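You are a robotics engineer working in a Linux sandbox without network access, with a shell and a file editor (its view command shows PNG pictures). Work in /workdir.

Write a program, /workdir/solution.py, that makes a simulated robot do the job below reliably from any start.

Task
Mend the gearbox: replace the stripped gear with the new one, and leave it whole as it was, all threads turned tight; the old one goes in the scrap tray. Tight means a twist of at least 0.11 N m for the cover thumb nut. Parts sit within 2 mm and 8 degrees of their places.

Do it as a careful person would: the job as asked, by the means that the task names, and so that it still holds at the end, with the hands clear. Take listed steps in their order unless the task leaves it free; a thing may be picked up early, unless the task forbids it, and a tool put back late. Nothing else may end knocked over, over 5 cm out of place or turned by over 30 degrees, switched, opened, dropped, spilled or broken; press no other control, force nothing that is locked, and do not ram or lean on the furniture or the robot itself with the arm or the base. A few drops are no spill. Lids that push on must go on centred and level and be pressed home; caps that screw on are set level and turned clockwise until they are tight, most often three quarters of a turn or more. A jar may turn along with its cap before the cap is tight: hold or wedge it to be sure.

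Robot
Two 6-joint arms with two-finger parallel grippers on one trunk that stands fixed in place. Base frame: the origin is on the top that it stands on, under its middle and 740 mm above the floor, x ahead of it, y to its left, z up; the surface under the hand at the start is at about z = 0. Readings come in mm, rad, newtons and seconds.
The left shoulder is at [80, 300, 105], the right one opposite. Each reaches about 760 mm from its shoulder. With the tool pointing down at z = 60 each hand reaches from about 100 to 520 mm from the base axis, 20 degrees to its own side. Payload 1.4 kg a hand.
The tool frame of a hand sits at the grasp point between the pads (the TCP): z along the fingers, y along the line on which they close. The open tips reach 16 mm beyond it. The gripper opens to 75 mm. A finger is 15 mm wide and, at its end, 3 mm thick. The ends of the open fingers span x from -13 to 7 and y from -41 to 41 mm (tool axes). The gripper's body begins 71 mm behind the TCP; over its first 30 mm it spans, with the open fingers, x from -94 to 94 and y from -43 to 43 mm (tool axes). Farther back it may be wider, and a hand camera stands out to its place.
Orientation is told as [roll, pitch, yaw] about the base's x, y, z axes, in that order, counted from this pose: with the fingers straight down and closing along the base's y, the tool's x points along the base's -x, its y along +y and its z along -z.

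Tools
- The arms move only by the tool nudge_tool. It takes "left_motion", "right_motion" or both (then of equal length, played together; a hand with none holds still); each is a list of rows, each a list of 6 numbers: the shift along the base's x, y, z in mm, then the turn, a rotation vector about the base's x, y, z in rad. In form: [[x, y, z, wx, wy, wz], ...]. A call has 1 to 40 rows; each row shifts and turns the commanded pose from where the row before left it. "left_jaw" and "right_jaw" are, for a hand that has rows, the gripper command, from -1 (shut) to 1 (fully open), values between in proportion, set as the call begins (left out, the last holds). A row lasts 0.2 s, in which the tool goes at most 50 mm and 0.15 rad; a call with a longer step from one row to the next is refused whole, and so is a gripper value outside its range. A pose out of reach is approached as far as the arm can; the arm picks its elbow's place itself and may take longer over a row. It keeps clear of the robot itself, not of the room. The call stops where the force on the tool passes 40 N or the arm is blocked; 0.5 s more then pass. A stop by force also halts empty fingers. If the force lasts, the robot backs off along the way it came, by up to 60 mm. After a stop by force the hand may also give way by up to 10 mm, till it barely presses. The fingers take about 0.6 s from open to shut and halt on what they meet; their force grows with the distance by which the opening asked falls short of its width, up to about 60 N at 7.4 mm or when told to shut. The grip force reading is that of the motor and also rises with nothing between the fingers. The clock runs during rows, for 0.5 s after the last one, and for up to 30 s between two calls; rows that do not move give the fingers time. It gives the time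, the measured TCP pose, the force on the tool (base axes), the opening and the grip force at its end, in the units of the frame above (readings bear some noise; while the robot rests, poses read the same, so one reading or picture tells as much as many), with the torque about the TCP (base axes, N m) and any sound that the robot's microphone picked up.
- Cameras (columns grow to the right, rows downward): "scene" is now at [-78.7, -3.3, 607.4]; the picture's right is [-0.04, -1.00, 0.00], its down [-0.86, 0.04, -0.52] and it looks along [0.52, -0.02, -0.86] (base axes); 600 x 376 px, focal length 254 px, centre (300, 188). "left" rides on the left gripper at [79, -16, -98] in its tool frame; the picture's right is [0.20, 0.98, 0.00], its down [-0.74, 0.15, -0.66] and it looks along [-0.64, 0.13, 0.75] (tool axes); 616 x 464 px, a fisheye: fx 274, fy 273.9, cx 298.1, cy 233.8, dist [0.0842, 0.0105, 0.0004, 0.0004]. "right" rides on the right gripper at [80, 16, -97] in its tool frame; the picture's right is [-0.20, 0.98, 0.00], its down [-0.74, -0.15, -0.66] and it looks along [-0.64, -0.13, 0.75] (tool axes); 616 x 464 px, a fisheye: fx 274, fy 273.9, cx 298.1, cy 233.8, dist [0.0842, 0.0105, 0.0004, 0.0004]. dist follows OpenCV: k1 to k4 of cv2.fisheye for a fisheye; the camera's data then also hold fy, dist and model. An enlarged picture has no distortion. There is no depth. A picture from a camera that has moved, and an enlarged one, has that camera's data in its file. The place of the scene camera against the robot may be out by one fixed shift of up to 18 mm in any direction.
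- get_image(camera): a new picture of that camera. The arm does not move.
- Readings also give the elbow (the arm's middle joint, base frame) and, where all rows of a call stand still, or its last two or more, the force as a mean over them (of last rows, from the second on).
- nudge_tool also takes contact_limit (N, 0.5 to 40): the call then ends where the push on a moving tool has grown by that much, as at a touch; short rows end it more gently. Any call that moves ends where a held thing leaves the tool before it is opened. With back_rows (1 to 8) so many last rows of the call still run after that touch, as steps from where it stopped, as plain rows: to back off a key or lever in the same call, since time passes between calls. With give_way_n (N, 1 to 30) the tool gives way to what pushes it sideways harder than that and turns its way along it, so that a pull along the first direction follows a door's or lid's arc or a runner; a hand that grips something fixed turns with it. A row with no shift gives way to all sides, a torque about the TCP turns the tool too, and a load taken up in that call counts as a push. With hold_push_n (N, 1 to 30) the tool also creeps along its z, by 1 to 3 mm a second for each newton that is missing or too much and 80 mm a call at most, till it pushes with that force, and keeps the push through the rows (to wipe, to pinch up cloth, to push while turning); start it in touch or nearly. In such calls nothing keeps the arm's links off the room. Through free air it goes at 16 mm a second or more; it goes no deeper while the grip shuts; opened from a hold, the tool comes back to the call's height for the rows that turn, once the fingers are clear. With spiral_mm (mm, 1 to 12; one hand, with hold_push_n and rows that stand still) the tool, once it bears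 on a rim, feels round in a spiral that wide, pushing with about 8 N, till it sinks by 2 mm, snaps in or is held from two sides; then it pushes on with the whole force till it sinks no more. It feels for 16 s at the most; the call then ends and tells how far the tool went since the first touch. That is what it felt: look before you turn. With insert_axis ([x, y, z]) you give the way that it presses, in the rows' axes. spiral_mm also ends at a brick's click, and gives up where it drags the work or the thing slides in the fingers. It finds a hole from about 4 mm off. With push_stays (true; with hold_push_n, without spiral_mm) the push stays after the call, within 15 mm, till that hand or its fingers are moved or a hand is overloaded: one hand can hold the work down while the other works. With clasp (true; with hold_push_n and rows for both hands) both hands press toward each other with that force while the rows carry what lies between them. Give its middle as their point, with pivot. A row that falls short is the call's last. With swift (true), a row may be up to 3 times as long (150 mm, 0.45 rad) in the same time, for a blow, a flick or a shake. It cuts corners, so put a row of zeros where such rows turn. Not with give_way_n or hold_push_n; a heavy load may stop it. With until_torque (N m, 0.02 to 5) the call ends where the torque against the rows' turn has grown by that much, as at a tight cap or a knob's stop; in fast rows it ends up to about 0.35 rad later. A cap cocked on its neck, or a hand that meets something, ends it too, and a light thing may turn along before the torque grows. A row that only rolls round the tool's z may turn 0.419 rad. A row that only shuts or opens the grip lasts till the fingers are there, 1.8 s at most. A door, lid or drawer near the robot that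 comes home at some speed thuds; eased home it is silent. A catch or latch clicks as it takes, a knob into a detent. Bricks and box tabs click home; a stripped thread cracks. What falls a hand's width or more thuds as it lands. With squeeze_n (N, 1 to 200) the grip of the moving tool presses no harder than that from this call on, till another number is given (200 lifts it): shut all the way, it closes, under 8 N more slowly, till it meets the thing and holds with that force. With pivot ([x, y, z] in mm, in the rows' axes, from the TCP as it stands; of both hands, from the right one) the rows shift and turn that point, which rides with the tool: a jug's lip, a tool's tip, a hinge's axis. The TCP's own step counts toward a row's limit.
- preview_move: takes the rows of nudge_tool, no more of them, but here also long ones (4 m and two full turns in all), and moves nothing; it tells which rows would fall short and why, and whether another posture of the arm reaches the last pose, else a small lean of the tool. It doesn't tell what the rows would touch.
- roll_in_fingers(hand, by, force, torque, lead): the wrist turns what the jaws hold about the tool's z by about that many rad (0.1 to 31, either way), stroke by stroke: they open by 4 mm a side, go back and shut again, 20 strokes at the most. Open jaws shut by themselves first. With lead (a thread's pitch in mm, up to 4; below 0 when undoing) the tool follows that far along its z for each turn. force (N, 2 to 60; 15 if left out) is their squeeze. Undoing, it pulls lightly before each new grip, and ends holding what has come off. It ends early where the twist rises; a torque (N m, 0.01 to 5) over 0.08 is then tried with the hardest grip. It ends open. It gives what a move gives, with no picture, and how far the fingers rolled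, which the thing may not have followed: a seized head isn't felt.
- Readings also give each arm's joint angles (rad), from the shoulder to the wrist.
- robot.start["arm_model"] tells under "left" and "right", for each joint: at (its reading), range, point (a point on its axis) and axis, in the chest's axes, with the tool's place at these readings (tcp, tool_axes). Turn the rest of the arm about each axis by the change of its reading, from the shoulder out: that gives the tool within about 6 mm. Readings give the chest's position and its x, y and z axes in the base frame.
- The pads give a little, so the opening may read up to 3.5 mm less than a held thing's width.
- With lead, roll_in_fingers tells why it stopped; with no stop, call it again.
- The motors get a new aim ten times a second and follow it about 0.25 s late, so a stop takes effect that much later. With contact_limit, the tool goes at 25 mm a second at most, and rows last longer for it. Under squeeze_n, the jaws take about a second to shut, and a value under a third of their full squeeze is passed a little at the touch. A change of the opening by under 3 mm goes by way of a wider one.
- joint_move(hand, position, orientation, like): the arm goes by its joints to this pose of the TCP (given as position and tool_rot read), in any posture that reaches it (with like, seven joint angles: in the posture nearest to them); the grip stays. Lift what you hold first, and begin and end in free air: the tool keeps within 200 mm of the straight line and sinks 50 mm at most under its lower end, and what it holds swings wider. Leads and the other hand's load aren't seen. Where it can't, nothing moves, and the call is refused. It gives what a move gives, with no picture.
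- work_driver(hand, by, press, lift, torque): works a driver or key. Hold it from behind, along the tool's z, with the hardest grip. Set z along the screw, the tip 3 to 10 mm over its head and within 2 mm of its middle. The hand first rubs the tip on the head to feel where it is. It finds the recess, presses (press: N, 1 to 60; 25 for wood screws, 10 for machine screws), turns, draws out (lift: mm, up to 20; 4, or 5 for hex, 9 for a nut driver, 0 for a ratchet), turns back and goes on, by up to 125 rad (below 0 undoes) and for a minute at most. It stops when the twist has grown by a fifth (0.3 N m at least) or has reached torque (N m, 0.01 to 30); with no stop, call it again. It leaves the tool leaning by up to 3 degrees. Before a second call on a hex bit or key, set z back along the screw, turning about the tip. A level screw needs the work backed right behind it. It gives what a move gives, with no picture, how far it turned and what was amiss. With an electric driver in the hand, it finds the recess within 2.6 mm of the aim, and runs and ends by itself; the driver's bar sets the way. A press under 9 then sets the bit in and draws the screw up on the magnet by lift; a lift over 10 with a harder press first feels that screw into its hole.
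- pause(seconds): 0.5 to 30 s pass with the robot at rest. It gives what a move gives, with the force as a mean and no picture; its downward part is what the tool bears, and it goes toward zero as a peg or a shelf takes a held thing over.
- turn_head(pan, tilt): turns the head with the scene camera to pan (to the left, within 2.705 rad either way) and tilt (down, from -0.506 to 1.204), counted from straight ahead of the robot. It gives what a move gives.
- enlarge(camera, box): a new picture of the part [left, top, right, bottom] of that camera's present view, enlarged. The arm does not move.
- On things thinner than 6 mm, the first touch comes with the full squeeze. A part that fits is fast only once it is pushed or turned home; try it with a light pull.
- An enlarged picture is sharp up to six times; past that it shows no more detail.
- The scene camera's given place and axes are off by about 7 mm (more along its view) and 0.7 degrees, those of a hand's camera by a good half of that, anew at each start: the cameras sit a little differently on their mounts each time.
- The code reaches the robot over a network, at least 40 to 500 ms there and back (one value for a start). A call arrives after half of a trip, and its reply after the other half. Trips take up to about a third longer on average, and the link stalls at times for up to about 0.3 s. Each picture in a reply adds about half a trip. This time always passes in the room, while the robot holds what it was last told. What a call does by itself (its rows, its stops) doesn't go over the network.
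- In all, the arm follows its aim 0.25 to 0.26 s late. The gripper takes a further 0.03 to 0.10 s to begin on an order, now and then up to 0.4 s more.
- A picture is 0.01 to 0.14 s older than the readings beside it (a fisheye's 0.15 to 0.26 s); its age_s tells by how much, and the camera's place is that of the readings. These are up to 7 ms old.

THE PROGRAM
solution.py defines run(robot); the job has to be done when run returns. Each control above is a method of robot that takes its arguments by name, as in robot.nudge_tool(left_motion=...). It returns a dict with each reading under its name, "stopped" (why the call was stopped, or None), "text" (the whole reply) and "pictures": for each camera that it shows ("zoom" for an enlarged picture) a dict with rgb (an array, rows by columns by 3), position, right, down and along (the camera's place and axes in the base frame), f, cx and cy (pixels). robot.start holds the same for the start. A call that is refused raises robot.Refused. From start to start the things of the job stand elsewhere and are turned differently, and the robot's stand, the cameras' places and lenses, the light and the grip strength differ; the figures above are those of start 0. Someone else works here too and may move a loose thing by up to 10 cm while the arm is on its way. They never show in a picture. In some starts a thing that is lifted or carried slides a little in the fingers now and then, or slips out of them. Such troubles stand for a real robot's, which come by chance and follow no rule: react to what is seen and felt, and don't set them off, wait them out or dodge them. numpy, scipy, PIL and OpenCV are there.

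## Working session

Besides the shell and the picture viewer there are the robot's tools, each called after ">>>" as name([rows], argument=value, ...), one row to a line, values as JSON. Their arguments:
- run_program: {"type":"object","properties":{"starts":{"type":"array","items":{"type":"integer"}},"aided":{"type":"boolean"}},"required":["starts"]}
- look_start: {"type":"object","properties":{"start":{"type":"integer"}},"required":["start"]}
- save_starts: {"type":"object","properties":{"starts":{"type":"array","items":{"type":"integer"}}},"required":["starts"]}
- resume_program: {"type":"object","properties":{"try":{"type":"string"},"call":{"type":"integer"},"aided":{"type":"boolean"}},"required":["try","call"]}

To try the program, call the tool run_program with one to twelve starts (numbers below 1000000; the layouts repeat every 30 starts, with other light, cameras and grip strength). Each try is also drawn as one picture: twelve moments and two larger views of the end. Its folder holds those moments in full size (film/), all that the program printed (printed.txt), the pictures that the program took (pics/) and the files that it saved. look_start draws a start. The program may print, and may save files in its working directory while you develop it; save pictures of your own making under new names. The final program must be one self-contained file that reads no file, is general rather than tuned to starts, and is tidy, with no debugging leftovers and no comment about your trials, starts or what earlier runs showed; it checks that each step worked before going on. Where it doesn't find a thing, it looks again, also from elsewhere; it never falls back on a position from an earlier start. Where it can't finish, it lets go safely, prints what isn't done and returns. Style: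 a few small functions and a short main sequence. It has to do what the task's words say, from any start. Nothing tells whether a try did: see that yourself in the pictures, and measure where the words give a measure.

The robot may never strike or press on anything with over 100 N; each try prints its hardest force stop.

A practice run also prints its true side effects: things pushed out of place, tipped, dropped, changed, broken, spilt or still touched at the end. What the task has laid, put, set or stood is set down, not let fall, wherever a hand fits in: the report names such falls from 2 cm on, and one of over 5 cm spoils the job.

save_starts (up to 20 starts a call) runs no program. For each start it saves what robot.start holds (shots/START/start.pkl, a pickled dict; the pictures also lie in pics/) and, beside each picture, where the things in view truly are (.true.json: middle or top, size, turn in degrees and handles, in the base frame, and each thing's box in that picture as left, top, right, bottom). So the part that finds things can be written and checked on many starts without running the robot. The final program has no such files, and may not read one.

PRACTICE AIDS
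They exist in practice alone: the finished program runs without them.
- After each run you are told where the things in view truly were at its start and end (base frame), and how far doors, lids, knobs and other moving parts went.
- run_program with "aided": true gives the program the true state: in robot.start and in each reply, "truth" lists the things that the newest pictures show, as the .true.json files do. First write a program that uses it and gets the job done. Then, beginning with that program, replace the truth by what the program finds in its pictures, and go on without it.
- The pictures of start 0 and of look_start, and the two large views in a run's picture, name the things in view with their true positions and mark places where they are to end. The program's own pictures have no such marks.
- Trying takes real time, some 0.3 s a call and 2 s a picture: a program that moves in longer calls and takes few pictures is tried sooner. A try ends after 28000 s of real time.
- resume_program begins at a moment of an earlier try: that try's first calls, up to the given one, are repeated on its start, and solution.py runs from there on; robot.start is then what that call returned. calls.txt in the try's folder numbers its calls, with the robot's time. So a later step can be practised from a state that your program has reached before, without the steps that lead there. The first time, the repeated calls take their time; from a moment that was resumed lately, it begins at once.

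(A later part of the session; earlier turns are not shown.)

```bash
cd /workdir && for s in 2 9 11 12 3; do echo "=== $s"; grep -E "pull" runs/030_start$s/notes.txt | awk '{printf "%s ", $3}'; echo; grep -E "TROUBLE|!!|CHECKPOINT" runs/030_start$s/notes.txt | head -40 | cut -c1-200; done; cat tools/t.py tools/m.py
```

```text
=== 2
0.24 0.21 0.19 0.22 0.21 0.11 0.21 0.21 0.22 0.2 3.64 0.23 0.1 0.24 0.24 0.31 0.42 0.23 0.23 0.3 0.13 4.36 0.11 0.11 
[68] CHECKPOINT remove thumb nut t 184.1 real 19:28:43
[121] CHECKPOINT remove thumb nut t 346.5 real 19:32:43
[137] CHECKPOINT remove cover t 376.6 real 19:33:30
[151] CHECKPOINT remove output gear t 403.9 real 19:34:14
[170] CHECKPOINT discard stripped gear t 438.2 real 19:35:22
[203] CHECKPOINT fit new gear t 498.3 real 19:38:00
[286] CHECKPOINT fit output gear t 620.8 real 19:43:22
[335] CHECKPOINT fit cover t 694.3 real 19:46:15
[385]    !! stopped in row 8 (right hand): the torque grew by the amount asked; the commanded pose is now the measured one {'stopped in row 8 (right hand)': 'the torque grew by the amount asked; the c
[431]    !! stopped in row 14 (right hand): the torque grew by the amount asked; the commanded pose is now the measured one {'stopped in row 14 (right hand)': 'the torque grew by the amount asked; the
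[459]    !! stopped in row 8 (right hand): the torque grew by the amount asked; the commanded pose is now the measured one {'stopped in row 8 (right hand)': 'the torque grew by the amount asked; the c
[475] CHECKPOINT fasten thumb nut t 1000.8 real 19:55:07
[522]    !! stopped in row 14 (right hand): the torque grew by the amount asked; the commanded pose is now the measured one {'stopped in row 14 (right hand)': 'the torque grew by the amount asked; the
[547]    !! stopped in row 14 (right hand): the torque grew by the amount asked; the commanded pose is now the measured one {'stopped in row 14 (right hand)': 'the torque grew by the amount asked; the
[574]    !! stopped in row 14 (right hand): the torque grew by the amount asked; the commanded pose is now the measured one {'stopped in row 14 (right hand)': 'the torque grew by the amount asked; the
[601]    !! stopped in row 9 (right hand): the torque grew by the amount asked; the commanded pose is now the measured one {'stopped in row 9 (right hand)': 'the torque grew by the amount asked; the c
[630]    !! stopped in row 14 (right hand): the torque grew by the amount asked; the commanded pose is now the measured one {'stopped in row 14 (right hand)': 'the torque grew by the amount asked; the
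[656]    !! stopped in row 15 (right hand): the torque grew by the amount asked; the commanded pose is now the measured one {'stopped in row 15 (right hand)': 'the torque grew by the amount asked; the
[682]    !! stopped in row 12 (right hand): the torque grew by the amount asked; the commanded pose is now the measured one {'stopped in row 12 (right hand)': 'the torque grew by the amount asked; the
[692] CHECKPOINT fasten thumb nut t 1403.5 real 20:06:22
=== 9
0.18 0.55 0.14 0.27 0.28 0.08 0.37 0.22 0.33 0.14 6.21 0.24 0.23 0.2 0.17 0.25 0.31 0.14 0.03 0.28 0.11 5.68 0.36 0.41 
[74] CHECKPOINT remove thumb nut t 172.8 real 19:28:59
[133] CHECKPOINT remove thumb nut t 326.9 real 19:32:34
[148] CHECKPOINT remove cover t 353.0 real 19:33:14
[164] CHECKPOINT remove output gear t 383.2 real 19:34:19
[184] CHECKPOINT discard stripped gear t 414.0 real 19:35:11
[218] CHECKPOINT fit new gear t 469.4 real 19:37:46
[267] CHECKPOINT fit output gear t 560.1 real 19:41:56
[298] CHECKPOINT fit cover t 602.9 real 19:43:41
[345]    !! stopped in row 11 (right hand): the torque grew by the amount asked; the commanded pose is now the measured one {'stopped in row 11 (right hand)': 'the torque grew by the amount asked; the
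[375]    !! stopped in row 9 (right hand): the torque grew by the amount asked; the commanded pose is now the measured one {'stopped in row 9 (right hand)': 'the torque grew by the amount asked; the c
[398]    !! stopped in row 9 (right hand): the torque grew by the amount asked; the commanded pose is now the measured one {'stopped in row 9 (right hand)': 'the torque grew by the amount asked; the c
[426]    !! stopped in row 9 (right hand): the torque grew by the amount asked; the commanded pose is now the measured one {'stopped in row 9 (right hand)': 'the torque grew by the amount asked; the c
[454]    !! stopped in row 8 (right hand): the torque grew by the amount asked; the commanded pose is now the measured one {'stopped in row 8 (right hand)': 'the torque grew by the amount asked; the c
[480]    !! stopped in row 9 (right hand): the torque grew by the amount asked; the commanded pose is now the measured one {'stopped in row 9 (right hand)': 'the torque grew by the amount asked; the c
[507]    !! stopped in row 8 (right hand): the torque grew by the amount asked; the commanded pose is now the measured one {'stopped in row 8 (right hand)': 'the torque grew by the amount asked; the c
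[536]    !! stopped in row 9 (right hand): the torque grew by the amount asked; the commanded pose is now the measured one {'stopped in row 9 (right hand)': 'the torque grew by the amount asked; the c
[560]    !! stopped in row 8 (right hand): the torque grew by the amount asked; the commanded pose is now the measured one {'stopped in row 8 (right hand)': 'the torque grew by the amount asked; the c
[567] CHECKPOINT fasten thumb nut t 1037.8 real 19:56:05
[611]    !! stopped in row 9 (right hand): the torque grew by the amount asked; the commanded pose is now the measured one {'stopped in row 9 (right hand)': 'the torque grew by the amount asked; the c
[637]    !! stopped in row 10 (right hand): the torque grew by the amount asked; the commanded pose is now the measured one {'stopped in row 10 (right hand)': 'the torque grew by the amount asked; the
[664]    !! stopped in row 8 (right hand): the torque grew by the amount asked; the commanded pose is now the measured one {'stopped in row 8 (right hand)': 'the torque grew by the amount asked; the c
[689]    !! stopped in row 9 (right hand): the torque grew by the amount asked; the commanded pose is now the measured one {'stopped in row 9 (right hand)': 'the torque grew by the amount asked; the c
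[719]    !! stopped in row 11 (right hand): the torque grew by the amount asked; the commanded pose is now the measured one {'stopped in row 11 (right hand)': 'the torque grew by the amount asked; the
[749]    !! stopped in row 9 (right hand): the torque grew by the amount asked; the commanded pose is now the measured one {'stopped in row 9 (right hand)': 'the torque grew by the amount asked; the c
[781]    !! stopped in row 14 (right hand): the torque grew by the amount asked; the commanded pose is now the measured one {'stopped in row 14 (right hand)': 'the torque grew by the amount asked; the
[808]    !! stopped in row 11 (right hand): the torque grew by the amount asked; the commanded pose is now the measured one {'stopped in row 11 (right hand)': 'the torque grew by the amount asked; the
[833]    !! stopped in row 17 (right hand): the torque grew by the amount asked; the commanded pose is now the measured one {'stopped in row 17 (right hand)': 'the torque grew by the amount asked; the
[845] CHECKPOINT fasten thumb nut t 1485.0 real 20:07:46
=== 11
0.24 0.24 0.36 0.43 -0.01 0.52 0.42 0.21 0.18 0.16 0.16 2.52 2.82 2.44 1.85 1.86 1.13 0.39 2.82 4.96 0.36 0.22 0.19 0.06 0.07 0.28 0.13 0.27 0.09 0.1 2.89 3.39 0.19 0.24 
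[112] CHECKPOINT remove thumb nut t 282.3 real 19:30:56
[170] CHECKPOINT remove thumb nut t 444.8 real 19:35:25
[188] CHECKPOINT remove cover t 473.7 real 19:36:17
[208] CHECKPOINT remove output gear t 504.7 real 19:37:14
[227] CHECKPOINT discard stripped gear t 533.9 real 19:38:06
[320] CHECKPOINT fit new gear t 664.5 real 19:43:31
[357] CHECKPOINT fit output gear t 711.8 real 19:45:11
[384] CHECKPOINT fit cover t 749.4 real 19:46:36
[462]    !! stopped in row 9 (right hand): the torque grew by the amount asked; the commanded pose is now the measured one {'stopped in row 9 (right hand)': 'the torque grew by the amount asked; the c
[474] CHECKPOINT fasten thumb nut t 960.9 real 19:53:12
[517]    !! stopped in row 9 (right hand): the torque grew by the amount asked; the commanded pose is now the measured one {'stopped in row 9 (right hand)': 'the torque grew by the amount asked; the c
[542]    !! stopped in row 8 (right hand): the torque grew by the amount asked; the commanded pose is now the measured one {'stopped in row 8 (right hand)': 'the torque grew by the amount asked; the c
[568]    !! stopped in row 9 (right hand): the torque grew by the amount asked; the commanded pose is now the measured one {'stopped in row 9 (right hand)': 'the torque grew by the amount asked; the c
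[598]    !! stopped in row 9 (right hand): the torque grew by the amount asked; the commanded pose is now the measured one {'stopped in row 9 (right hand)': 'the torque grew by the amount asked; the c
[649]    !! stopped in row 14 (right hand): the torque grew by the amount asked; the commanded pose is now the measured one {'stopped in row 14 (right hand)': 'the torque grew by the amount asked; the
[659] CHECKPOINT fasten thumb nut t 1295.5 real 20:02:14
=== 12
0.2 -0.03 0.04 0.06 0.12 0.19 0.25 0.17 0.08 0.23 3.08 2.11 2.12 4.47 0.08 0.16 0.17 0.15 -0.11 0.18 0.44 0.01 0.09 0.12 4.48 0.19 -0.18 0.17 
[82] CHECKPOINT remove thumb nut t 205.9 real 19:29:45
[143] CHECKPOINT remove thumb nut t 360.8 real 19:33:14
[157] CHECKPOINT remove cover t 386.4 real 19:34:00
[176] CHECKPOINT remove output gear t 417.4 real 19:35:03
[193] CHECKPOINT discard stripped gear t 445.7 real 19:35:45
[227] CHECKPOINT fit new gear t 505.9 real 19:38:23
[262] CHECKPOINT fit output gear t 553.0 real 19:40:27
[304] CHECKPOINT fit cover t 609.5 real 19:42:29
[350]    !! stopped in row 19 (right hand): the torque grew by the amount asked; the commanded pose is now the measured one {'stopped in row 19 (right hand)': 'the torque grew by the amount asked; the
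[386]    !! stopped in row 19 (right hand): the torque grew by the amount asked; the commanded pose is now the measured one {'stopped in row 19 (right hand)': 'the torque grew by the amount asked; the
[421]    !! stopped in row 14 (right hand): the torque grew by the amount asked; the commanded pose is now the measured one {'stopped in row 14 (right hand)': 'the torque grew by the amount asked; the
[447]    !! stopped in row 10 (right hand): the torque grew by the amount asked; the commanded pose is now the measured one {'stopped in row 10 (right hand)': 'the torque grew by the amount asked; the
[460] CHECKPOINT fasten thumb nut t 892.5 real 19:50:18
[504]    !! stopped in row 9 (right hand): the held thing left the tool; the commanded pose is now the measured one {'stopped in row 9 (right hand)': 'the held thing left the tool; the commanded pose 
[504] TROUBLE fasten the fingers missed the thumb nut TRUE [-31 140   7]t90 [  0 -42  87]t0
[527] TROUBLE fasten the thumb nut slipped out of the fingers TRUE [-33 138   7]t0 [  0 -42  87]t0
[613]    !! stopped in row 14 (right hand): the torque grew by the amount asked; the commanded pose is now the measured one {'stopped in row 14 (right hand)': 'the torque grew by the amount asked; the
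[642]    !! stopped in row 9 (right hand): the torque grew by the amount asked; the commanded pose is now the measured one {'stopped in row 9 (right hand)': 'the torque grew by the amount asked; the c
[653] CHECKPOINT fasten thumb nut t 1275.1 real 20:01:10
=== 3
0.31 0.11 0.1 0.2 0.11 0.2 0.01 0.1 0.31 0.2 2.41 2.31 3.33 0.1 0.1 0.11 0.1 0.21 0.01 0.3 0.01 0.11 0.02 3.22 
[77] CHECKPOINT remove thumb nut t 208.0 real 19:29:26
[130] CHECKPOINT remove thumb nut t 366.5 real 19:33:01
[144] CHECKPOINT remove cover t 395.3 real 19:33:48
[159] CHECKPOINT remove output gear t 424.2 real 19:34:42
[175] CHECKPOINT discard stripped gear t 454.4 real 19:35:33
[217] CHECKPOINT fit new gear t 528.2 real 19:38:40
[227] TROUBLE fit the fingers missed the output gear TRUE [ -20 -120   14]t0
[239] TROUBLE fit the fingers missed the output gear TRUE [ -24 -121   14]t0
[251] TROUBLE fit the fingers missed the output gear TRUE [ -25 -121   14]t0
[263] TROUBLE fit the fingers missed the output gear TRUE [ -25 -121   14]t0
[274] TROUBLE fit the fingers missed the output gear TRUE [ -26 -121   14]t0
[287] TROUBLE fit the fingers missed the output gear TRUE [ -27 -121   14]t0
import sys;sys.path.insert(0,'/workdir/tools')
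from dev import *
lo,hi=int(sys.argv[2]),int(sys.argv[3]);last=None
np.set_printoptions(formatter={'float':lambda v:f'{v:5.2f}'})
for t in takes(sys.argv[1]):
    if lo<=t['call']<=hi and last:
        print(t['call'],f"{t['t']-last['t']:.1f}s",t['tool'][:3,3],'dq',np.degrees(t['q']-last['q'])[:5],'miss',np.degrees(t['goal']-t['q'])[:5],'lead',np.degrees(t['lead'])[:5]);st=t['stick']
    last=t
print(np.degrees(st))
import sys;sys.path.insert(0,'/workdir/tools')
from dev import *
S=shots(sys.argv[1]);idx=[int(i) for i in sys.argv[4:]] or range(len(S));sc=float(sys.argv[3])
print(len(S),[s['call'] for s in S])
grid([label(cv2.resize(S[i]['data']['rgb'][...,::-1],None,fx=sc,fy=sc,interpolation=cv2.INTER_AREA if sc<1 else cv2.INTER_CUBIC),f"{i}:{S[i]['call']}") for i in idx],int(sys.argv[2]))
```

```bash
cd /workdir && python3 tools/t.py 030_start6 49 68; python3 tools/t.py 030_start8 63 79; python3 tools/t.py 030_start12 490 505; grep -n -A14 "^\[49[0-9]\]" runs/030_start12/notes.txt | cut -c1-220 | head -50
```

```text
49 0.9s [ 0.37 -43.02 104.23] dq [-0.12  0.11 -0.11 -0.00  0.17] miss [-0.05  0.04  0.02  0.00 -0.13] lead [-0.25  0.33 -0.31 -0.27  0.10]
50 5.1s [-0.59 -39.42 104.54] dq [16.51  0.63 -1.02  0.83 -0.55] miss [-0.12 -0.77  1.06 -0.84  0.26] lead [ 0.10 -1.15  1.51 -1.11  0.10]
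51 2.0s [-0.39 -39.90 104.63] dq [-0.13 -0.30  0.32 -0.25 -0.07] miss [ 0.13 -1.06 -0.32  0.25  0.07] lead [ 0.23 -1.43  1.19 -0.86  0.17]
52 4.8s [ 0.59 -42.44 102.24] dq [-16.33 -0.11  0.91 -0.96  0.55] miss [-0.11 -0.17 -0.19  0.36 -0.07] lead [-0.22 -0.38  0.44 -0.26  0.16]
54 2.1s [ 0.94 -42.85 103.77] dq [-0.16 -0.14 -0.16  0.25 -0.11] miss [ 0.08 -0.12  0.07  0.03  0.11] lead [-0.18 -0.44 -0.36  0.25  0.21]
55 5.1s [-0.18 -39.72 104.54] dq [16.53  0.50 -1.01  0.84 -0.38] miss [-0.01 -0.79  1.09 -0.80  0.31] lead [ 0.22 -1.17  1.44 -1.04  0.16]
56 2.0s [-0.27 -39.81 104.71] dq [ 0.02 -0.33  0.35 -0.31  0.05] miss [-0.02 -1.03 -0.35  0.31 -0.05] lead [ 0.19 -1.41  1.10 -0.73  0.11]
57 4.8s [ 0.42 -43.33 105.47] dq [-16.57 -0.31  0.42 -0.16  0.38] miss [ 0.11  0.02  0.30 -0.34  0.06] lead [-0.22 -0.38  0.36 -0.25  0.16]
58 5.1s [ 0.01 -39.60 105.55] dq [16.42  0.52 -0.90  0.61 -0.67] miss [ 0.13 -0.67  1.22 -0.93  0.55] lead [ 0.35 -1.05  1.59 -1.19  0.39]
59 1.9s [-0.59 -39.88 106.61] dq [ 0.08 -0.51  0.36 -0.20  0.10] miss [-0.08 -0.85 -0.36  0.20 -0.10] lead [ 0.27 -1.23  1.23 -0.99  0.29]
60 5.3s [-0.07 -42.84 104.46] dq [-16.40 -0.19  0.98 -0.78  0.52] miss [ 0.02  0.19 -0.13  0.04  0.11] lead [-0.22 -0.38  0.36 -0.25  0.16]
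61 5.2s [ 0.32 -40.50 104.14] dq [16.22  0.65 -0.95  0.63 -0.51] miss [ 0.23 -0.63  0.83 -0.58  0.43] lead [ 0.45 -1.01  1.19 -0.83  0.27]
62 2.0s [-0.09 -40.68 105.33] dq [-0.02 -0.38  0.15 -0.06 -0.07] miss [ 0.02 -0.98 -0.15  0.06  0.07] lead [ 0.47 -1.36  1.04 -0.77  0.34]
63 4.4s [ 0.93 -42.66 103.97] dq [-16.12  0.27  0.25 -0.27  0.79] miss [-0.07 -0.35  0.42 -0.26 -0.11] lead [-0.22 -0.38  0.37 -0.26  0.16]
65 6.3s [ 0.72 -40.57 105.38] dq [16.27  0.30 -0.82  0.67 -0.43] miss [ 0.12 -0.76  1.21 -0.88  0.12] lead [ 0.34 -1.14  1.58 -1.14 -0.04]
66 1.9s [ 0.42 -40.67 106.07] dq [ 0.05 -0.23  0.12 -0.06  0.05] miss [-0.05 -1.12 -0.12  0.06 -0.05] lead [ 0.29 -1.51  1.46 -1.08 -0.10]
67 4.4s [ 0.81 -42.91 105.13] dq [-16.35 -0.50  1.01 -0.84  0.28] miss [ 0.00  0.15  0.09 -0.00 -0.05] lead [-0.22 -0.38  0.37 -0.26  0.16]
68 5.3s [ 1.54 -41.58 104.25] dq [16.19  0.45 -0.51  0.26 -0.11] miss [ 0.24 -0.48  0.59 -0.24 -0.10] lead [ 0.46 -0.86  0.96 -0.50 -0.26]
[ 0.22  0.38  0.37  0.26  0.16  0.25]
63 4.4s [ 0.86 -42.84 104.50] dq [-15.64 -0.46  0.74 -0.58  0.71] miss [-0.02 -0.05  0.18 -0.05 -0.07] lead [-0.20 -0.37  0.37 -0.18  0.14]
64 5.0s [ 1.03 -40.53 105.24] dq [15.48  0.41 -0.81  0.52 -0.60] miss [ 0.34 -0.51  0.98 -0.57  0.54] lead [ 0.54 -0.88  1.35 -0.75  0.68]
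65 1.9s [ 0.10 -40.30 105.47] dq [ 0.18 -0.37  0.41 -0.27  0.10] miss [-0.18 -1.00 -0.41  0.27 -0.10] lead [ 0.36 -1.37  0.94 -0.47  0.57]
66 4.2s [ 1.09 -42.55 103.50] dq [-15.69  0.11  0.46 -0.35  0.37] miss [ 0.00 -0.20  0.12  0.05  0.05] lead [-0.20 -0.38  0.37 -0.18  0.14]
67 5.0s [ 0.95 -40.42 104.26] dq [15.53  0.16 -0.53  0.26 -0.48] miss [ 0.32 -0.40  0.64 -0.21  0.54] lead [ 0.52 -0.78  1.01 -0.39  0.65]
68 1.7s [-0.40 -40.69 107.33] dq [ 0.08 -1.07  0.59 -0.32 -0.03] miss [-0.08 -0.29 -0.59  0.32  0.03] lead [ 0.44 -0.67  0.41 -0.07  0.69]
69 4.2s [-0.83 -43.61 103.86] dq [-15.60  0.51  0.31  0.07  0.65] miss [ 0.00  0.21 -0.26  0.03 -0.09] lead [-0.20 -0.17  0.37 -0.15  0.13]
71 2.2s [-1.24 -43.20 103.99] dq [ 0.09 -0.02  0.00  0.03 -0.01] miss [-0.04  0.35 -0.42  0.13  0.01] lead [ 0.11  0.40 -0.53  0.19  0.14]
72 0.9s [ 0.25 -42.84 104.95] dq [-0.03  0.11 -0.34  0.07 -0.01] miss [-0.01  0.24 -0.08  0.06  0.01] lead [-0.15  0.58 -0.68  0.25  0.15]
73 5.0s [ 0.37 -40.14 106.81] dq [15.62  0.69 -1.43  1.04 -0.50] miss [ 0.21 -0.52  1.35 -0.97  0.52] lead [ 0.41 -0.93  1.93 -1.18  0.63]
74 2.0s [ 0.39 -40.44 106.97] dq [-0.08 -0.25  0.26 -0.24 -0.06] miss [ 0.08 -1.12 -0.26  0.24  0.06] lead [ 0.48 -1.53  1.68 -0.94  0.70]
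75 4.4s [ 0.32 -43.37 102.71] dq [-15.75 -0.19  1.42 -1.02  0.33] miss [ 0.20 -0.01 -0.33  0.28  0.26] lead [-0.19 -0.42  0.57 -0.16  0.14]
76 4.9s [ 4.60 -40.24 104.66] dq [15.49  0.55 -1.29  0.15 -0.07] miss [ 0.55 -0.63  0.96  0.14  0.32] lead [ 0.74 -1.05  1.54 -0.03  0.19]
77 1.9s [ 4.70 -40.04 105.00] dq [ 0.02 -0.14  0.10 -0.13 -0.00] miss [-0.02 -1.21 -0.10  0.13  0.00] lead [ 0.73 -1.62  1.44  0.10  0.19]
78 4.2s [ 0.06 -42.81 103.72] dq [-15.19 -0.21  0.65  0.50  0.48] miss [-0.11 -0.21  0.21 -0.25 -0.14] lead [-0.19 -0.42  0.58 -0.17  0.14]
79 3.3s [ 3.50 -40.73 106.14] dq [ 0.33  2.52 -3.66  0.14 -0.03] miss [15.39 -2.80  3.88 -0.38 -0.12] lead [ 0.00  0.00  0.00  0.00  0.00]
[ 0.19  0.42  0.58  0.17  0.14  0.19]
491 3.8s [-0.10 42.80 108.59] dq [ 0.08  0.84 -0.39  0.58  0.39] miss [-0.08  1.05  0.39 -0.58 -0.39] lead [ 0.08  1.62  0.95 -0.42 -0.15]
493 8.5s [ 2.58 42.96 109.03] dq [-14.25  1.43 -2.10  1.36 -1.02] miss [-0.02 -1.38  2.86 -2.26  0.13] lead [-0.22 -1.95  3.51 -2.43  0.04]
494 2.2s [ 2.48 42.87 108.85] dq [-0.01 -0.13  0.23 -0.15 -0.02] miss [ 0.01 -1.04 -0.23  0.15  0.02] lead [-0.21 -1.61  3.28 -2.29  0.06]
495 1.6s [ 1.80 42.57 114.67] dq [ 0.05  0.19 -1.59  1.76  0.07] miss [-0.05 -0.19  1.59 -1.76 -0.07] lead [-0.25 -0.76  2.25 -1.94 -0.12]
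496 1.6s [ 4.47 44.29 132.89] dq [-0.02  1.55 -6.34  5.24 -0.04] miss [ 0.01 -1.37  2.94 -2.02  0.04] lead [-0.06 -0.22  0.73 -0.78  0.35]
497 1.4s [ 1.54 41.96 119.37] dq [ 0.01 -1.69  5.44 -4.25  0.16] miss [-0.05 -1.33  1.72 -1.43 -0.05] lead [-0.21 -1.16  1.09 -0.80  0.31]
499 3.8s [ 4.15 44.70 120.06] dq [ 6.84 11.71 -17.96  4.33  0.09] miss [ 0.03 -0.30  0.61 -0.75 -0.15] lead [ 0.21  0.57 -0.43  0.26  0.06]
501 3.7s [ 0.39 43.54 119.66] dq [ 6.99 -13.37 19.96 -6.27 -0.52] miss [ 0.10 -0.16  0.16  0.18  0.16] lead [ 0.21 -0.58  0.45 -0.25 -0.33]
503 2.9s [-0.10 42.47 105.09] dq [-0.07  0.08  3.23 -2.91  0.01] miss [ 0.15 -0.15  0.47 -0.39  0.12] lead [ 0.16  0.37  0.66 -0.43 -0.21]
504 3.3s [ 0.96 44.67 104.15] dq [-0.41  5.22 -7.21  1.95 -0.08] miss [-13.28 -5.17  7.57 -2.32  0.31] lead [ 0.00  0.00  0.00  0.00  0.00]
505 1.6s [ 0.86 44.57 104.15] dq [ 0.00 -0.03  0.05 -0.02 -0.00] miss [-0.00  0.03 -0.05  0.02  0.00] lead [-0.00  0.03 -0.05  0.02  0.00]
[ 0.21  0.58  0.46  0.27  0.33  0.24]
261:[490] look 0.57 [ 0.44  1.13 -0.04  0.14 -0.31  0.03]
262:[490] aim [0. 0. 0.] at [1.43 1.42 4.03] 138.16
263:[491] dip [1.15 0.01 0.91] [-3.3 -2.6  1.4]
264:[492] look 0.58 [-0.86 -0.36  0.2   0.07  0.16  0.12]
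265:[492] landed [ 0.23 -0.33  1.1 ] 138.16 TRUE [ 1 41 94]t1 [  0 -42  87]t0
266:[494] pull -0.18
267:[498] look 0.73 [-0.05  0.23 -0.16 -0.06  0.12  0.07]
268-[500] look 0.77 [ 1.07 -1.31 -0.37 -0.24  0.01 -0.34]
269-[502] look 0.59 [-0.13  0.19  0.13  0.08 -0.12 -0.02]
270-[504]    !! stopped in row 9 (right hand): the held thing left the tool; the commanded pose is now the measured one {'stopped in row 9 (right hand)': 'the held thing left the tool; the commanded pose is now the measu
271-[504] turned t 961.7 p [  0.96  44.67 104.15] rpy [  0.1  -0.2 112.5] F [3.2 4.9 2.3] T [ 0.02  0.06 -0.08] gap 0.0
272-[504] TROUBLE fasten the fingers missed the thumb nut TRUE [-31 140   7]t90 [  0 -42  87]t0
273-[509] look 0.89 [-1.04  1.6   0.01  0.05 -0.02  0.43]
274-[510] SITS? thumb nut TRUE [-31 140   7]t90 [  0 -42  87]t0
275-[510] sits [0. 0. 0.] inf
276-[513] identify thumb nut [-33.03 139.56   1.52] 89.0 0.19 [0.2  0.24 0.27] TRUE [-31 140   7]t90 [  0 -42  87]t0
277-[514] identify thumb nut [-93.16 348.11  13.68] 88.0 1.82 [1.87 1.97 1.98] TRUE [-31 140   7]t90 [  0 -42  87]t0
278-[517] identify thumb nut [-34.03 139.84   1.16] 89.0 0.24 [0.25 0.38 0.39] TRUE [-31 140   7]t90 [  0 -42  87]t0
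279-[517] grip 34.1 [57.16  0.  ] [ 0.1  38.81]
280-[519] hover thumb nut [-34.03 138.67   2.09] by [-0.   -1.17  0.93  0.17 -0.11  0.49] 0.24 TRUE [-31 140   7]t90 [  0 -42  87]t0
281-[524] touch True 6.54 [-2.7 -2.9  1.6]
```

```bash
cd /workdir && for d in runs/0[12]*; do if [ -f $d/notes.txt ] && grep -q "pull" $d/notes.txt; then echo -n "$d: "; grep "pull" $d/notes.txt | sed 's/.*pull//' | awk '{printf "%s ", $1}'; echo; fi; done
```

```text
runs/010_start0: ed ed ed ed ed ed 
runs/011_start0: ed ed ed ed ed ed ed ed ed ed ed ed 
runs/012_start0: ed ed ed ed ed ed ed ed ed ed ed ed ed 
runs/026_start21: t ed 
```

```bash
cd /workdir && grep -E "twist|turned|pull|torque grew" runs/030_start9/notes.txt | sed -n 45,140p | cut -c1-150
```

```text
[333] pull 0.36
[345]    !! stopped in row 11 (right hand): the torque grew by the amount asked; the commanded pose is now the measured one {'stopped in row 11 (right
[345] turned t 671.7 p [  1.7  -40.5  105.47] rpy [ 0.1  0.3 61. ] F [2.2 1.  0.6] T [-0.09 -0.13 -0.11] gap 14.9
[349] twist 5.0 -0.02 0.91 14.7
[350] twist 10.0 -0.01 0.82 14.7
[351] twist 15.0 0.04 0.4 14.7
[352] twist 20.0 0.03 1.08 14.7
[353] twist 25.0 0.05 0.38 14.7
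[354] twist 30.0 0.03 1.03 14.7
[355] twist 35.0 0.05 0.75 14.7
[356] twist 40.0 0.0 0.84 14.7
[357] twist 45.0 0.01 0.95 14.7
[358] twist 50.0 0.03 0.95 14.7
[359] twist 55.0 0.02 0.9 14.7
[360] twist 60.0 0.05 0.75 14.7
[361] twist 65.0 0.0 0.97 14.7
[362] twist 70.0 0.03 1.08 14.7
[363] twist 75.0 0.01 0.9 14.7
[364] twist 80.0 0.04 0.85 14.7
[365] twist 85.0 -0.05 0.89 14.7
[366] twist 90.0 -0.09 0.67 14.7
[367] twist 95.0 0.07 0.81 14.7
[371] turned t 711.1 p [  0.87 -45.15 104.68] rpy [  0.6  -0.4 -84.9] F [2.2 0.6 3.1] T [-0.09  0.22  0.07] gap 14.5
[375]    !! stopped in row 9 (right hand): the torque grew by the amount asked; the commanded pose is now the measured one {'stopped in row 9 (right h
[375] turned t 720.9 p [  1.36 -40.27 103.87] rpy [ 0.1 -0.1 80.6] F [3.3 0.5 0.9] T [-0.07 -0.05 -0.08] gap 14.4
[378] twist 5.0 -0.02 1.02 13.8
[379] twist 10.0 0.01 0.65 13.8
[380] twist 15.0 0.04 1.44 13.8
[381] twist 20.0 0.01 1.16 13.8
[382] twist 25.0 0.06 1.23 13.8
[383] twist 30.0 0.03 1.13 13.8
[384] twist 35.0 0.0 1.22 13.8
[385] twist 40.0 0.0 1.37 13.8
[386] twist 45.0 -0.02 1.49 13.8
[387] twist 50.0 0.01 1.52 13.8
[388] twist 55.0 0.05 1.21 13.8
[389] twist 60.0 -0.01 1.39 13.8
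[390] twist 65.0 0.01 1.2 13.8
[391] twist 70.0 0.03 1.7 13.8
[392] twist 75.0 0.04 1.32 13.8
[393] twist 80.0 0.04 1.47 13.8
[394] twist 85.0 -0.03 1.39 13.8
[395] twist 90.0 0.0 1.33 13.8
[396] twist 95.0 0.05 1.18 13.8
[398]    !! stopped in row 9 (right hand): the torque grew by the amount asked; the commanded pose is now the measured one {'stopped in row 9 (right h
[398] turned t 756.6 p [  1.51 -39.97 104.05] rpy [-0.1  0.1 74.8] F [2.  0.6 1.2] T [-0.03 -0.04 -0.07] gap 14.0
[402] twist 5.0 0.0 1.08 14.0
[403] twist 10.0 0.01 1.3 14.0
[404] twist 15.0 0.04 1.04 13.9
[405] twist 20.0 0.03 1.22 13.9
[406] twist 25.0 0.02 1.22 13.9
[407] twist 30.0 0.02 1.62 13.9
[408] twist 35.0 0.02 1.34 13.9
[409] twist 40.0 0.05 1.44 13.9
[410] twist 45.0 0.01 1.29 13.9
[411] twist 50.0 0.04 1.51 13.9
[412] twist 55.0 0.0 1.3 13.9
[413] twist 60.0 -0.01 1.5 13.9
[414] twist 65.0 0.01 1.33 13.9
[415] twist 70.0 -0.02 1.17 13.9
[416] twist 75.0 0.05 1.25 13.9
[417] twist 80.0 -0.04 1.2 13.9
[418] twist 85.0 0.0 1.4 13.9
[419] twist 90.0 0.03 1.52 13.9
[420] twist 95.0 0.0 1.31 13.9
[422] turned t 797.0 p [  0.57 -44.96 104.1 ] rpy [  0.7  -0.3 -84.7] F [3.9 0.7 2.3] T [-0.12  0.13  0.09] gap 14.0
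[426]    !! stopped in row 9 (right hand): the torque grew by the amount asked; the commanded pose is now the measured one {'stopped in row 9 (right h
[426] turned t 806.1 p [  1.36 -40.52 103.68] rpy [ 0.4  0.2 81.7] F [1.9 1.8 1.8] T [-0.04 -0.08 -0.07] gap 14.8
[430] twist 5.0 0.01 1.24 14.1
[431] twist 10.0 0.03 1.12 14.1
[432] twist 15.0 0.02 1.11 14.1
[433] twist 20.0 0.0 1.38 14.1
[434] twist 25.0 -0.04 1.5 14.1
[435] twist 30.0 0.01 1.44 14.1
[436] twist 35.0 0.02 1.29 14.1
[437] twist 40.0 0.03 1.44 14.1
[438] twist 45.0 0.02 1.47 14.0
[439] twist 50.0 -0.02 1.12 14.0
[440] twist 55.0 -0.02 1.04 14.0
[441] twist 60.0 0.0 1.26 14.0
[442] twist 65.0 0.02 0.96 14.0
[443] twist 70.0 -0.01 1.26 14.0
[444] twist 75.0 -0.01 1.18 14.0
[445] twist 80.0 0.01 1.24 14.0
[446] twist 85.0 -0.06 1.14 14.0
[447] twist 90.0 -0.04 1.17 14.0
[448] twist 95.0 0.02 1.32 14.0
[452] turned t 847.3 p [  0.06 -44.69 104.43] rpy [  0.1  -0.6 -85. ] F [ 2.2 -0.1  2.2] T [-0.1   0.    0.06] gap 13.8
[454]    !! stopped in row 8 (right hand): the torque grew by the amount asked; the commanded pose is now the measured one {'stopped in row 8 (right h
[454] turned t 855.3 p [  0.54 -41.06 103.69] rpy [-0.   0.3 95.7] F [2.3 1.4 2.6] T [-0.14 -0.1  -0.12] gap 14.6
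[460] twist 5.0 0.02 0.77 14.1
[461] twist 10.0 -0.03 1.36 14.2
[462] twist 15.0 0.02 1.4 14.1
[463] twist 20.0 -0.02 1.65 14.1
[464] twist 25.0 0.02 1.57 14.1
[465] twist 30.0 0.02 1.37 14.1
```

```bash
cd /workdir && grep -l -i "pull\|rose\|rise" runs/*/notes.txt runs/*/printed.txt 2>/dev/null | tr '\n' ' '; echo; grep -h -i "pulled" runs/012_start0/notes.txt | cut -c1-120 | head -14; ls runs | tr '\n' ' '; grep -i "pull" runs/026_start21/notes.txt | cut -c1-150
```

```text
runs/010_start0/notes.txt runs/011_start0/notes.txt runs/012_start0/notes.txt runs/026_start21/notes.txt runs/030_start0/notes.txt runs/030_start10/notes.txt runs/030_start11/notes.txt runs/030_start12/notes.txt runs/030_start2/notes.txt runs/030_start3/notes.txt runs/030_start5/notes.txt runs/030_start6/notes.txt runs/030_start8/notes.txt runs/030_start9/notes.txt 
[131] pulled t 304.1 p [ -1.23  42.84 104.32] rpy [  0.91  -0.46 129.3 ] F [-3.6 -5.  -8.4] T [ 0.01 -0.17 -0.01] gap 15
[139] pulled t 325.2 p [  0.64  40.84 105.44] rpy [  1.42   0.22 128.6 ] F [-5.6 -5.  -9.4] T [ 0.03 -0.17  0.  ] gap 15
[148] pulled t 347.2 p [  0.32  41.23 105.51] rpy [  1.16  -0.28 129.32] F [-3.9 -4.8 -8.1] T [ 0.01 -0.09 -0.06] gap 15
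[156] pulled t 368.2 p [ -0.37  42.62 104.79] rpy [  1.16  -0.4  128.8 ] F [-3.  -3.4 -4.8] T [ 0.01 -0.07  0.05] gap 15
[165] pulled t 390.1 p [ -0.41  42.28 104.22] rpy [  0.79  -0.86 128.87] F [-5.9 -6.4 -8. ] T [ 0.   -0.2  -0.03] gap 15
[173] pulled t 411.1 p [ -0.52  42.09 105.31] rpy [  0.74  -0.57 128.64] F [-6.1 -5.7 -8.5] T [ 0.01 -0.14 -0.05] gap 15
[182] pulled t 433.2 p [  0.12  42.02 105.19] rpy [  0.79   0.   128.8 ] F [-5.8 -6.  -6. ] T [ 0.03 -0.13  0.01] gap 14
[190] pulled t 454.1 p [  1.02  40.52 105.02] rpy [  1.3   -0.11 129.37] F [-5.  -5.  -6.7] T [ 0.03 -0.14 -0.02] gap 14
[199] pulled t 476.9 p [  0.4   41.66 107.93] rpy [  0.88  -0.53 129.5 ] F [-5.5 -4.9 -4.1] T [ 0.05 -0.18 -0.03] gap 15
[207] pulled t 498.0 p [ -1.68  44.06 106.71] rpy [  1.22  -1.44 129.96] F [-5.6 -6.1 -5.3] T [ 0.04 -0.21 -0.05] gap 14
[216] pulled t 520.3 p [ -0.13  42.31 106.77] rpy [  0.94  -0.97 128.46] F [-6.2 -5.7 -8. ] T [ 0.02 -0.2  -0.07] gap 14
[224] pulled t 541.4 p [  1.35  40.5  107.48] rpy [  1.06  -0.29 128.85] F [-5.6 -6.2 -7.2] T [ 0.02 -0.2  -0.01] gap 14
[233] pulled t 563.7 p [  6.85  45.11 112.74] rpy [ -1.26  -0.58 129.59] F [-2.3 -1.8 -2.4] T [ 0.03 -0.05 -0.02] gap 14
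002_start1 004_start6 005_start0 006_start0 007_start0 008_start1 008_start3 008_start4 008_start7 009_start3 009_start4 010_start0 011_start0 012_start0 013_start0 014_start0 015_start0 016_start0 017_start1 017_start16 017_start17 017_start6 018_start0 018_start21 018_start27 019_start0 020_start21 021_start21 022_start21 023_start21 024_start21 025_start21 026_start21 027_start21 028_start21 029_start21 030_start0 030_start10 030_start11 030_start12 030_start2 030_start3 030_start5 030_start6 030_start8 030_start9 [348] pull t 602.4 p [  0.12 -43.55 106.85] rpy [  0.8  -0.8 -89.9] F [5.3 1.1 0. ] T [-0.07  0.19  0.05] gap 14.6
[349] CHECKPOINT pulled t 602.4 real 18:56:56
```

```bash
cd /workdir && sed -n '/\[217\] CHECK/,$p' runs/030_start3/notes.txt | head -30 | cut -c1-200; grep -n "set down" runs/030_start3/notes.txt | cut -c1-150; python3 tools/t.py 030_start3 218 228
```

```text
[217] CHECKPOINT fit new gear t 528.2 real 19:38:40
[217] grip 0.0 [90.  0.] [ 0.42 20.32]
[219] hover output gear [ -19.13 -125.4     8.83] by [-3.68 -5.6  -3.49  1.36 -0.21 -1.58] 0.37 TRUE [ -19 -120   14]t0
[224] touch True 6.29 [1.1 0.8 7.7]
[226] closed 6.4 12.4
[227] TROUBLE fit the fingers missed the output gear TRUE [ -20 -120   14]t0
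[229] grip 0.0 [90.  0.] [ 0.4  23.12]
[231] hover output gear [ -21.48 -127.73   11.94] by [-1.84  0.44 -3.18  0.65  0.04 -0.27] 0.46 TRUE [ -20 -120   14]t0
[236] touch True 2.46 [ 1.8 -1.5  6.8]
[238] closed 6.5 12.4
[239] TROUBLE fit the fingers missed the output gear TRUE [ -24 -121   14]t0
[241] grip 0.0 [90.  0.] [ 0.41 22.4 ]
[243] hover output gear [ -24.64 -127.01   10.98] by [-2.94  1.92 -3.42  1.07 -0.17 -1.31] 0.42 TRUE [ -24 -121   14]t0
[248] touch True 3.78 [-0.9 -2.5  5.8]
[250] closed 6.3 12.4
[251] TROUBLE fit the fingers missed the output gear TRUE [ -25 -121   14]t0
[253] grip 0.0 [90.  0.] [ 0.41 22.76]
[255] hover output gear [ -25.79 -128.39   11.5 ] by [-0.85  0.49 -3.27  0.79 -0.17 -0.81] 0.42 TRUE [ -25 -121   14]t0
[260] touch True 2.88 [-2.6 -0.4  5.5]
[262] closed 6.5 12.4
[263] TROUBLE fit the fingers missed the output gear TRUE [ -25 -121   14]t0
[265] grip 0.0 [90.  0.] [ 0.41 22.37]
[267] hover output gear [ -26.27 -127.88   11.2 ] by [-0.23  1.89 -3.17  1.2  -0.22  0.32] 0.44 TRUE [ -25 -121   14]t0
[271] touch True 3.26 [-0.2 -1.9  6.6]
[273] closed 6.6 12.4
[274] TROUBLE fit the fingers missed the output gear TRUE [ -26 -121   14]t0
[276] grip 0.0 [90.  0.] [ 0.41 22.46]
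[278] hover output gear [ -26.72 -127.95   11.23] by [-0.1   1.53 -3.23  1.06 -0.02 -1.27] 0.42 TRUE [ -26 -121   14]t0
[284] touch True 3.04 [-2.2 -0.9  5.2]
[286] closed 6.7 12.4
40:[75] set down thumb nut True [-72.66 -15.49  -0.79] [-0.6 -2.   8.4]
70:[128] set down thumb nut True [-72.52  30.24  -0.69] [-1.6 -2.2  5.5]
75:[142] set down cover True [-105.66  -88.62   -0.88] [-3.8  1.3  7.8]
80:[157] set down output gear True [ -15.45 -119.79   12.32] [ 1.5 -0.6  9.8]
86:[173] set down stripped gear True [122.11 -11.34   5.11] [3.5 1.1 4.6]
218 3.2s [-15.24 -117.83 80.74] dq [-19.90 -12.91 25.47 -12.88 -0.73] miss [-0.19  0.08  0.07  0.03 -0.01] lead [-0.12  0.68  0.45 -0.41 -0.28]
220 2.2s [-19.14 -124.29 66.83] dq [-1.16 -0.73  3.96 -3.51 -0.03] miss [-0.00  0.42 -0.35  0.40  0.02] lead [-0.12 -0.48  0.29 -0.25 -0.20]
221 1.1s [-18.82 -124.58 64.92] dq [-0.08  0.39  0.06 -0.16 -0.02] miss [ 0.08  0.19  0.13 -0.15  0.02] lead [-0.03  0.62  0.45 -0.43 -0.18]
222 2.0s [-18.91 -124.84 38.51] dq [-0.05  2.27  4.00 -5.74 -0.03] miss [ 0.15  0.02  1.00 -1.37  0.08] lead [ 0.09  0.61  0.94 -1.04 -0.01]
223 1.3s [-18.42 -124.64 38.33] dq [ 0.02 -0.47  0.50 -0.69  0.01] miss [ 0.13  0.30  0.15 -0.16  0.07] lead [ 0.06 -0.30  0.60 -0.59 -0.02]
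224 1.2s [-18.42 -124.14 37.62] dq [-0.02 -0.04  0.17 -0.25 -0.20] miss [ 0.15  0.51  0.29 -0.39  0.28] lead [ 0.09  1.11  0.75 -0.82  0.19]
225 1.3s [-20.72 -126.26 38.50] dq [-0.29 -0.12 -0.05  0.73  0.08] miss [-0.12  0.01 -0.13 -0.02  0.20] lead [-0.15 -0.59 -0.52  0.41  0.14]
226 2.4s [-20.32 -126.65 38.81] dq [-0.06 -0.14  0.07 -0.09  0.05] miss [-0.06  0.15 -0.20  0.06  0.15] lead [-0.09 -0.46 -0.59  0.50  0.09]
227 2.0s [-20.22 -126.65 38.91] dq [-0.01  0.03 -0.05  0.02 -0.00] miss [-0.05  0.12 -0.15  0.04  0.15] lead [-0.08 -0.48 -0.54  0.48  0.09]
228 1.7s [-21.71 -126.56 37.68] dq [-0.02 -0.05  0.33 -0.09 -0.17] miss [ 0.02  0.05 -0.33  0.09  0.17] lead [ 0.08 -0.55  0.16  0.20 -0.11]
[ 0.12  0.60  0.49  0.42  0.28  0.41]
```

```bash
cd /workdir && python3 tools/t.py 030_start3 146 160; sed -n 76,82p runs/030_start3/notes.txt | cut -c1-200; grep -h "set down" runs/030_*/notes.txt | cut -c1-100; cat tools/dev.py
```

```text
147 3.7s [-1.49 -19.12 91.07] dq [ 0.65  0.62  4.99 -5.09  0.06] miss [-0.16 -0.38 -0.22 -0.09 -0.06] lead [ 0.12  0.28  0.68 -0.53 -0.25]
149 3.8s [-0.70 -19.36 82.50] dq [-0.25  0.00  1.70 -2.07 -0.03] miss [-0.10 -0.26 -0.03 -0.11 -0.19] lead [-0.21  0.19  0.68 -0.56 -0.38]
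150 1.0s [-0.21 -18.85 82.47] dq [-0.14 -0.02 -0.04 -0.05 -0.40] miss [ 0.04 -0.23  0.04 -0.06  0.20] lead [-0.19 -0.51  0.71 -0.58 -0.21]
151 0.9s [-0.22 -17.94 83.49] dq [ 0.19 -0.37  0.18 -0.30  0.11] miss [-0.15  0.13 -0.18  0.24  0.09] lead [ 0.06 -0.49  0.58 -0.39  0.29]
152 1.0s [ 0.16 -18.85 84.79] dq [-0.20  0.08 -0.38  0.43 -0.02] miss [ 0.05  0.06  0.20 -0.19  0.11] lead [-0.09  0.42 -0.48  0.33  0.37]
153 2.2s [ 0.75 -18.65 85.70] dq [ 0.01  0.00 -0.21  0.06  0.10] miss [ 0.04  0.06  0.41 -0.25  0.01] lead [-0.10  0.42 -0.27  0.27  0.27]
154 3.4s [ 1.84 -17.83 117.12] dq [-0.07 -0.32 -6.80  7.05 -0.09] miss [ 0.03 -0.26  0.19  0.13  0.10] lead [-0.11 -0.74 -0.35  0.50  0.27]
155 3.4s [-16.55 -118.32 40.01] dq [-16.44 -8.45 27.62 -18.74  0.32] miss [-0.19  0.51  0.96 -1.53 -0.17] lead [-0.07  0.54  0.63 -0.47  0.30]
156 1.2s [-15.66 -118.82 39.43] dq [-0.20 -0.45  0.57 -0.86 -0.07] miss [ 0.01  0.65 -0.20  0.23 -0.10] lead [ 0.11  0.14  0.37 -0.18  0.22]
157 1.2s [-15.76 -118.52 39.02] dq [-0.00 -0.01  0.09 -0.11 -0.11] miss [ 0.01  0.87  0.10 -0.26  0.01] lead [ 0.12  1.37  0.67 -0.67  0.32]
158 1.8s [-19.45 -118.94 39.58] dq [ 0.04 -0.01 -0.10  1.04 -0.10] miss [-0.04  0.01  0.10 -1.04  0.10] lead [ 0.04  0.52 -0.31 -0.63  0.34]
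159 2.4s [-17.85 -117.97 124.49] dq [-0.03 -3.26 -16.45 19.44 -0.10] miss [-0.06 -0.15 -0.74  1.16  0.10] lead [-0.14 -0.54 -0.74  0.63 -0.20]
160 2.6s [-0.17 -0.29 115.58] dq [19.35 13.51 -13.06 -1.12 -0.13] miss [ 0.12  0.60 -0.85  0.87  0.28] lead [ 0.16  0.60 -0.19 -0.43  0.33]
[ 0.15  0.56  0.66  0.47  0.32  0.24]
[144] CHECKPOINT remove cover t 395.3 real 19:33:48
[146] look 0.75 [ 0.99 -1.34  0.08 -0.15  0.2  -0.16]
[148] look 0.65 [-0.17  0.7  -0.99 -0.19 -0.02 -0.11]
[153] closed 12.4 12.4
[157] set down output gear True [ -15.45 -119.79   12.32] [ 1.5 -0.6  9.8]
[159] CHECKPOINT remove output gear t 424.2 real 19:34:42
[161] look 0.71 [ 0.01 -0.48  0.72  0.28  0.01  0.13]
[85] set down thumb nut True [-72.33 -17.35  -0.78] [0.9 2.  7.6]
[72] set down thumb nut True [-72.52 -15.74  -0.41] [0.1 0.2 4.1]
[110] set down thumb nut True [-72.57 -15.62  -0.94] [2.5 2.6 9.1]
[168] set down thumb nut True [-72.94  31.25  -0.32] [0.9 0.7 6.5]
[186] set down cover True [-102.13  -87.11   -0.51] [0.8 2.4 6.9]
[206] set down output gear True [79.59 -6.79 -1.29] [-6.4 -1.8  4. ]
[225] set down stripped gear True [  16.54 -161.55    3.75] [-2.  -0.4  5.9]
[253] set down new gear True [-79.19  80.06  -1.53] [2.  3.9 6.3]
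[80] set down thumb nut True [-71.99 -16.41  -0.45] [2.4 1.1 6.6]
[141] set down thumb nut True [-71.82  31.4   -0.55] [2.7 2.2 6.8]
[155] set down cover True [-104.56  -89.58    1.64] [-0.6 -0.2  5.6]
[174] set down output gear True [-80.57  78.89  -0.38] [1.3 1.9 4.6]
[191] set down stripped gear True [  14.76 -151.98    4.02] [2.3 0.9 5.8]
[66] set down thumb nut True [-71.63  40.46  -0.37] [2.  0.9 3.1]
[119] set down thumb nut True [ 80.24 -15.01   0.2 ] [4.8 2.4 6.9]
[135] set down cover True [ -48.64 -144.32   -1.1 ] [0.1 1.1 6.4]
[149] set down output gear True [  16.48 -116.69   14.34] [-1.4 -0.7 18.3]
[168] set down stripped gear True [-133.23  -37.57    0.85] [1.2 1.2 7.7]
[75] set down thumb nut True [-72.66 -15.49  -0.79] [-0.6 -2.   8.4]
[128] set down thumb nut True [-72.52  30.24  -0.69] [-1.6 -2.2  5.5]
[142] set down cover True [-105.66  -88.62   -0.88] [-3.8  1.3  7.8]
[157] set down output gear True [ -15.45 -119.79   12.32] [ 1.5 -0.6  9.8]
[173] set down stripped gear True [122.11 -11.34   5.11] [3.5 1.1 4.6]
[190] set down cover True [-110.48  -17.19    6.14] [ 0.2 -0.6  5.5]
[205] set down output gear True [ -57.49 -113.9     0.12] [0.7 0.8 7.2]
[220] set down stripped gear True [116.56 -53.13   7.49] [-1.8 -1.1  0.8]
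[281] set down new gear True [  -1.81 -119.34    2.65] [-0.5  0.1  5.4]
[72] set down thumb nut True [-72.63  48.98  -0.77] [ 0.  -0.2  8.1]
[131] set down thumb nut True [ 77.43 -14.68  -0.28] [1.5 1.5 5.5]
[146] set down cover True [102.52 -95.81   0.5 ] [-0.1  1.6  4.3]
[162] set down output gear True [80.14 31.48 -0.63] [-0.3 -0.1  4.9]
[182] set down stripped gear True [  -4.99 -163.63    4.45] [-0.7  0.   7.7]
import glob, json, pickle, os, sys
import numpy as np, cv2
np.set_printoptions(precision=2,suppress=True,linewidth=220)
def load_src(g, upto='99'):
    for f in sorted(glob.glob('/workdir/src/*.py')):
        if os.path.basename(f)[:2]<=upto: exec(compile(open(f).read(),f,'exec'),g)
def loadpic(png):
    d=json.load(open(png[:-4]+'.json'));d['rgb']=cv2.imread(png)[...,::-1].copy();return d
def draw(pic,uvs,scale=2,crop=None):
    im=cv2.resize(pic.rgb[...,::-1].astype(np.uint8),None,fx=scale,fy=scale,interpolation=cv2.INTER_CUBIC)
    cols=[(0,0,255),(255,0,255),(0,255,255),(255,255,0),(0,255,0)]
    for k,uv in enumerate(uvs):
        for p in (np.asarray(uv).reshape(-1,2)+.5)*scale-.5:
            if np.all(np.abs(p)<1e4): cv2.circle(im,(int(p[0]*16),int(p[1]*16)),16,cols[k%5],-1,cv2.LINE_AA,4)
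    if crop is not None: im=im[int(crop[1]*scale):int(crop[3]*scale),int(crop[0]*scale):int(crop[2]*scale)]
    return im
def grid(ims,cols,out='/workdir/view/a.png'):
    h=max(i.shape[0] for i in ims);w=max(i.shape[1] for i in ims);rows=(len(ims)+cols-1)//cols
    m=np.zeros((h*rows,w*min(cols,len(ims)),3),np.uint8)
    for k,i in enumerate(ims): m[k//cols*h:k//cols*h+i.shape[0],k%cols*w:k%cols*w+i.shape[1]]=i
    cv2.imwrite(out,m)
def label(im,t):
    im=np.ascontiguousarray(im);cv2.putText(im,t,(4,16),0,.5,(0,0,255),1,cv2.LINE_AA);return im
def plot(series,w=280,h=220,title='',lines=False):
    im=np.full((h,w,3),255,np.uint8)
    xs=np.concatenate([np.ravel(s[0]) for s in series]);ys=np.concatenate([np.ravel(s[1]) for s in series])
    x0,x1,y0,y1=xs.min(),xs.max()+1e-9,ys.min(),ys.max()+1e-9
    f=lambda x,y:(int(10+(x-x0)/(x1-x0)*(w-20)),int(h-20-(y-y0)/(y1-y0)*(h-45)))
    if y0<0<y1: cv2.line(im,f(x0,0),f(x1,0),(200,200,200))
    if x0<0<x1: cv2.line(im,f(0,y0),f(0,y1),(200,200,200))
    for s,c in zip(series,[(0,0,220),(220,0,0),(0,150,0),(0,0,0),(200,0,200),(0,180,220)]):
        P=[f(x,y) for x,y in zip(*s)]
        for p in P: cv2.circle(im,p,2,c,-1)
        if lines:
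            for p,q in zip(P,P[1:]): cv2.line(im,p,q,c)
    cv2.putText(im,f'{title} y[{y0:.2f},{y1:.2f}]',(3,14),0,.42,(0,0,0));cv2.putText(im,f'x[{x0:.2f},{x1:.2f}]',(3,h-4),0,.42,(0,0,0))
    return im
def shots(run):
    out=[];f=open(glob.glob(f'/workdir/runs/{run}*/shots.pkl')[0],'rb')
    while True:
        try: s=pickle.load(f)
        except Exception: break
        s['data']['rgb']=cv2.imdecode(s['data']['rgb'],1);out.append(s)
    return out
def takes(run):
    out=[];f=open(glob.glob(f'/workdir/runs/{run}*/takes.pkl')[0],'rb')
    while True:
        try: out.append(pickle.load(f))
        except Exception: break
    return out
```

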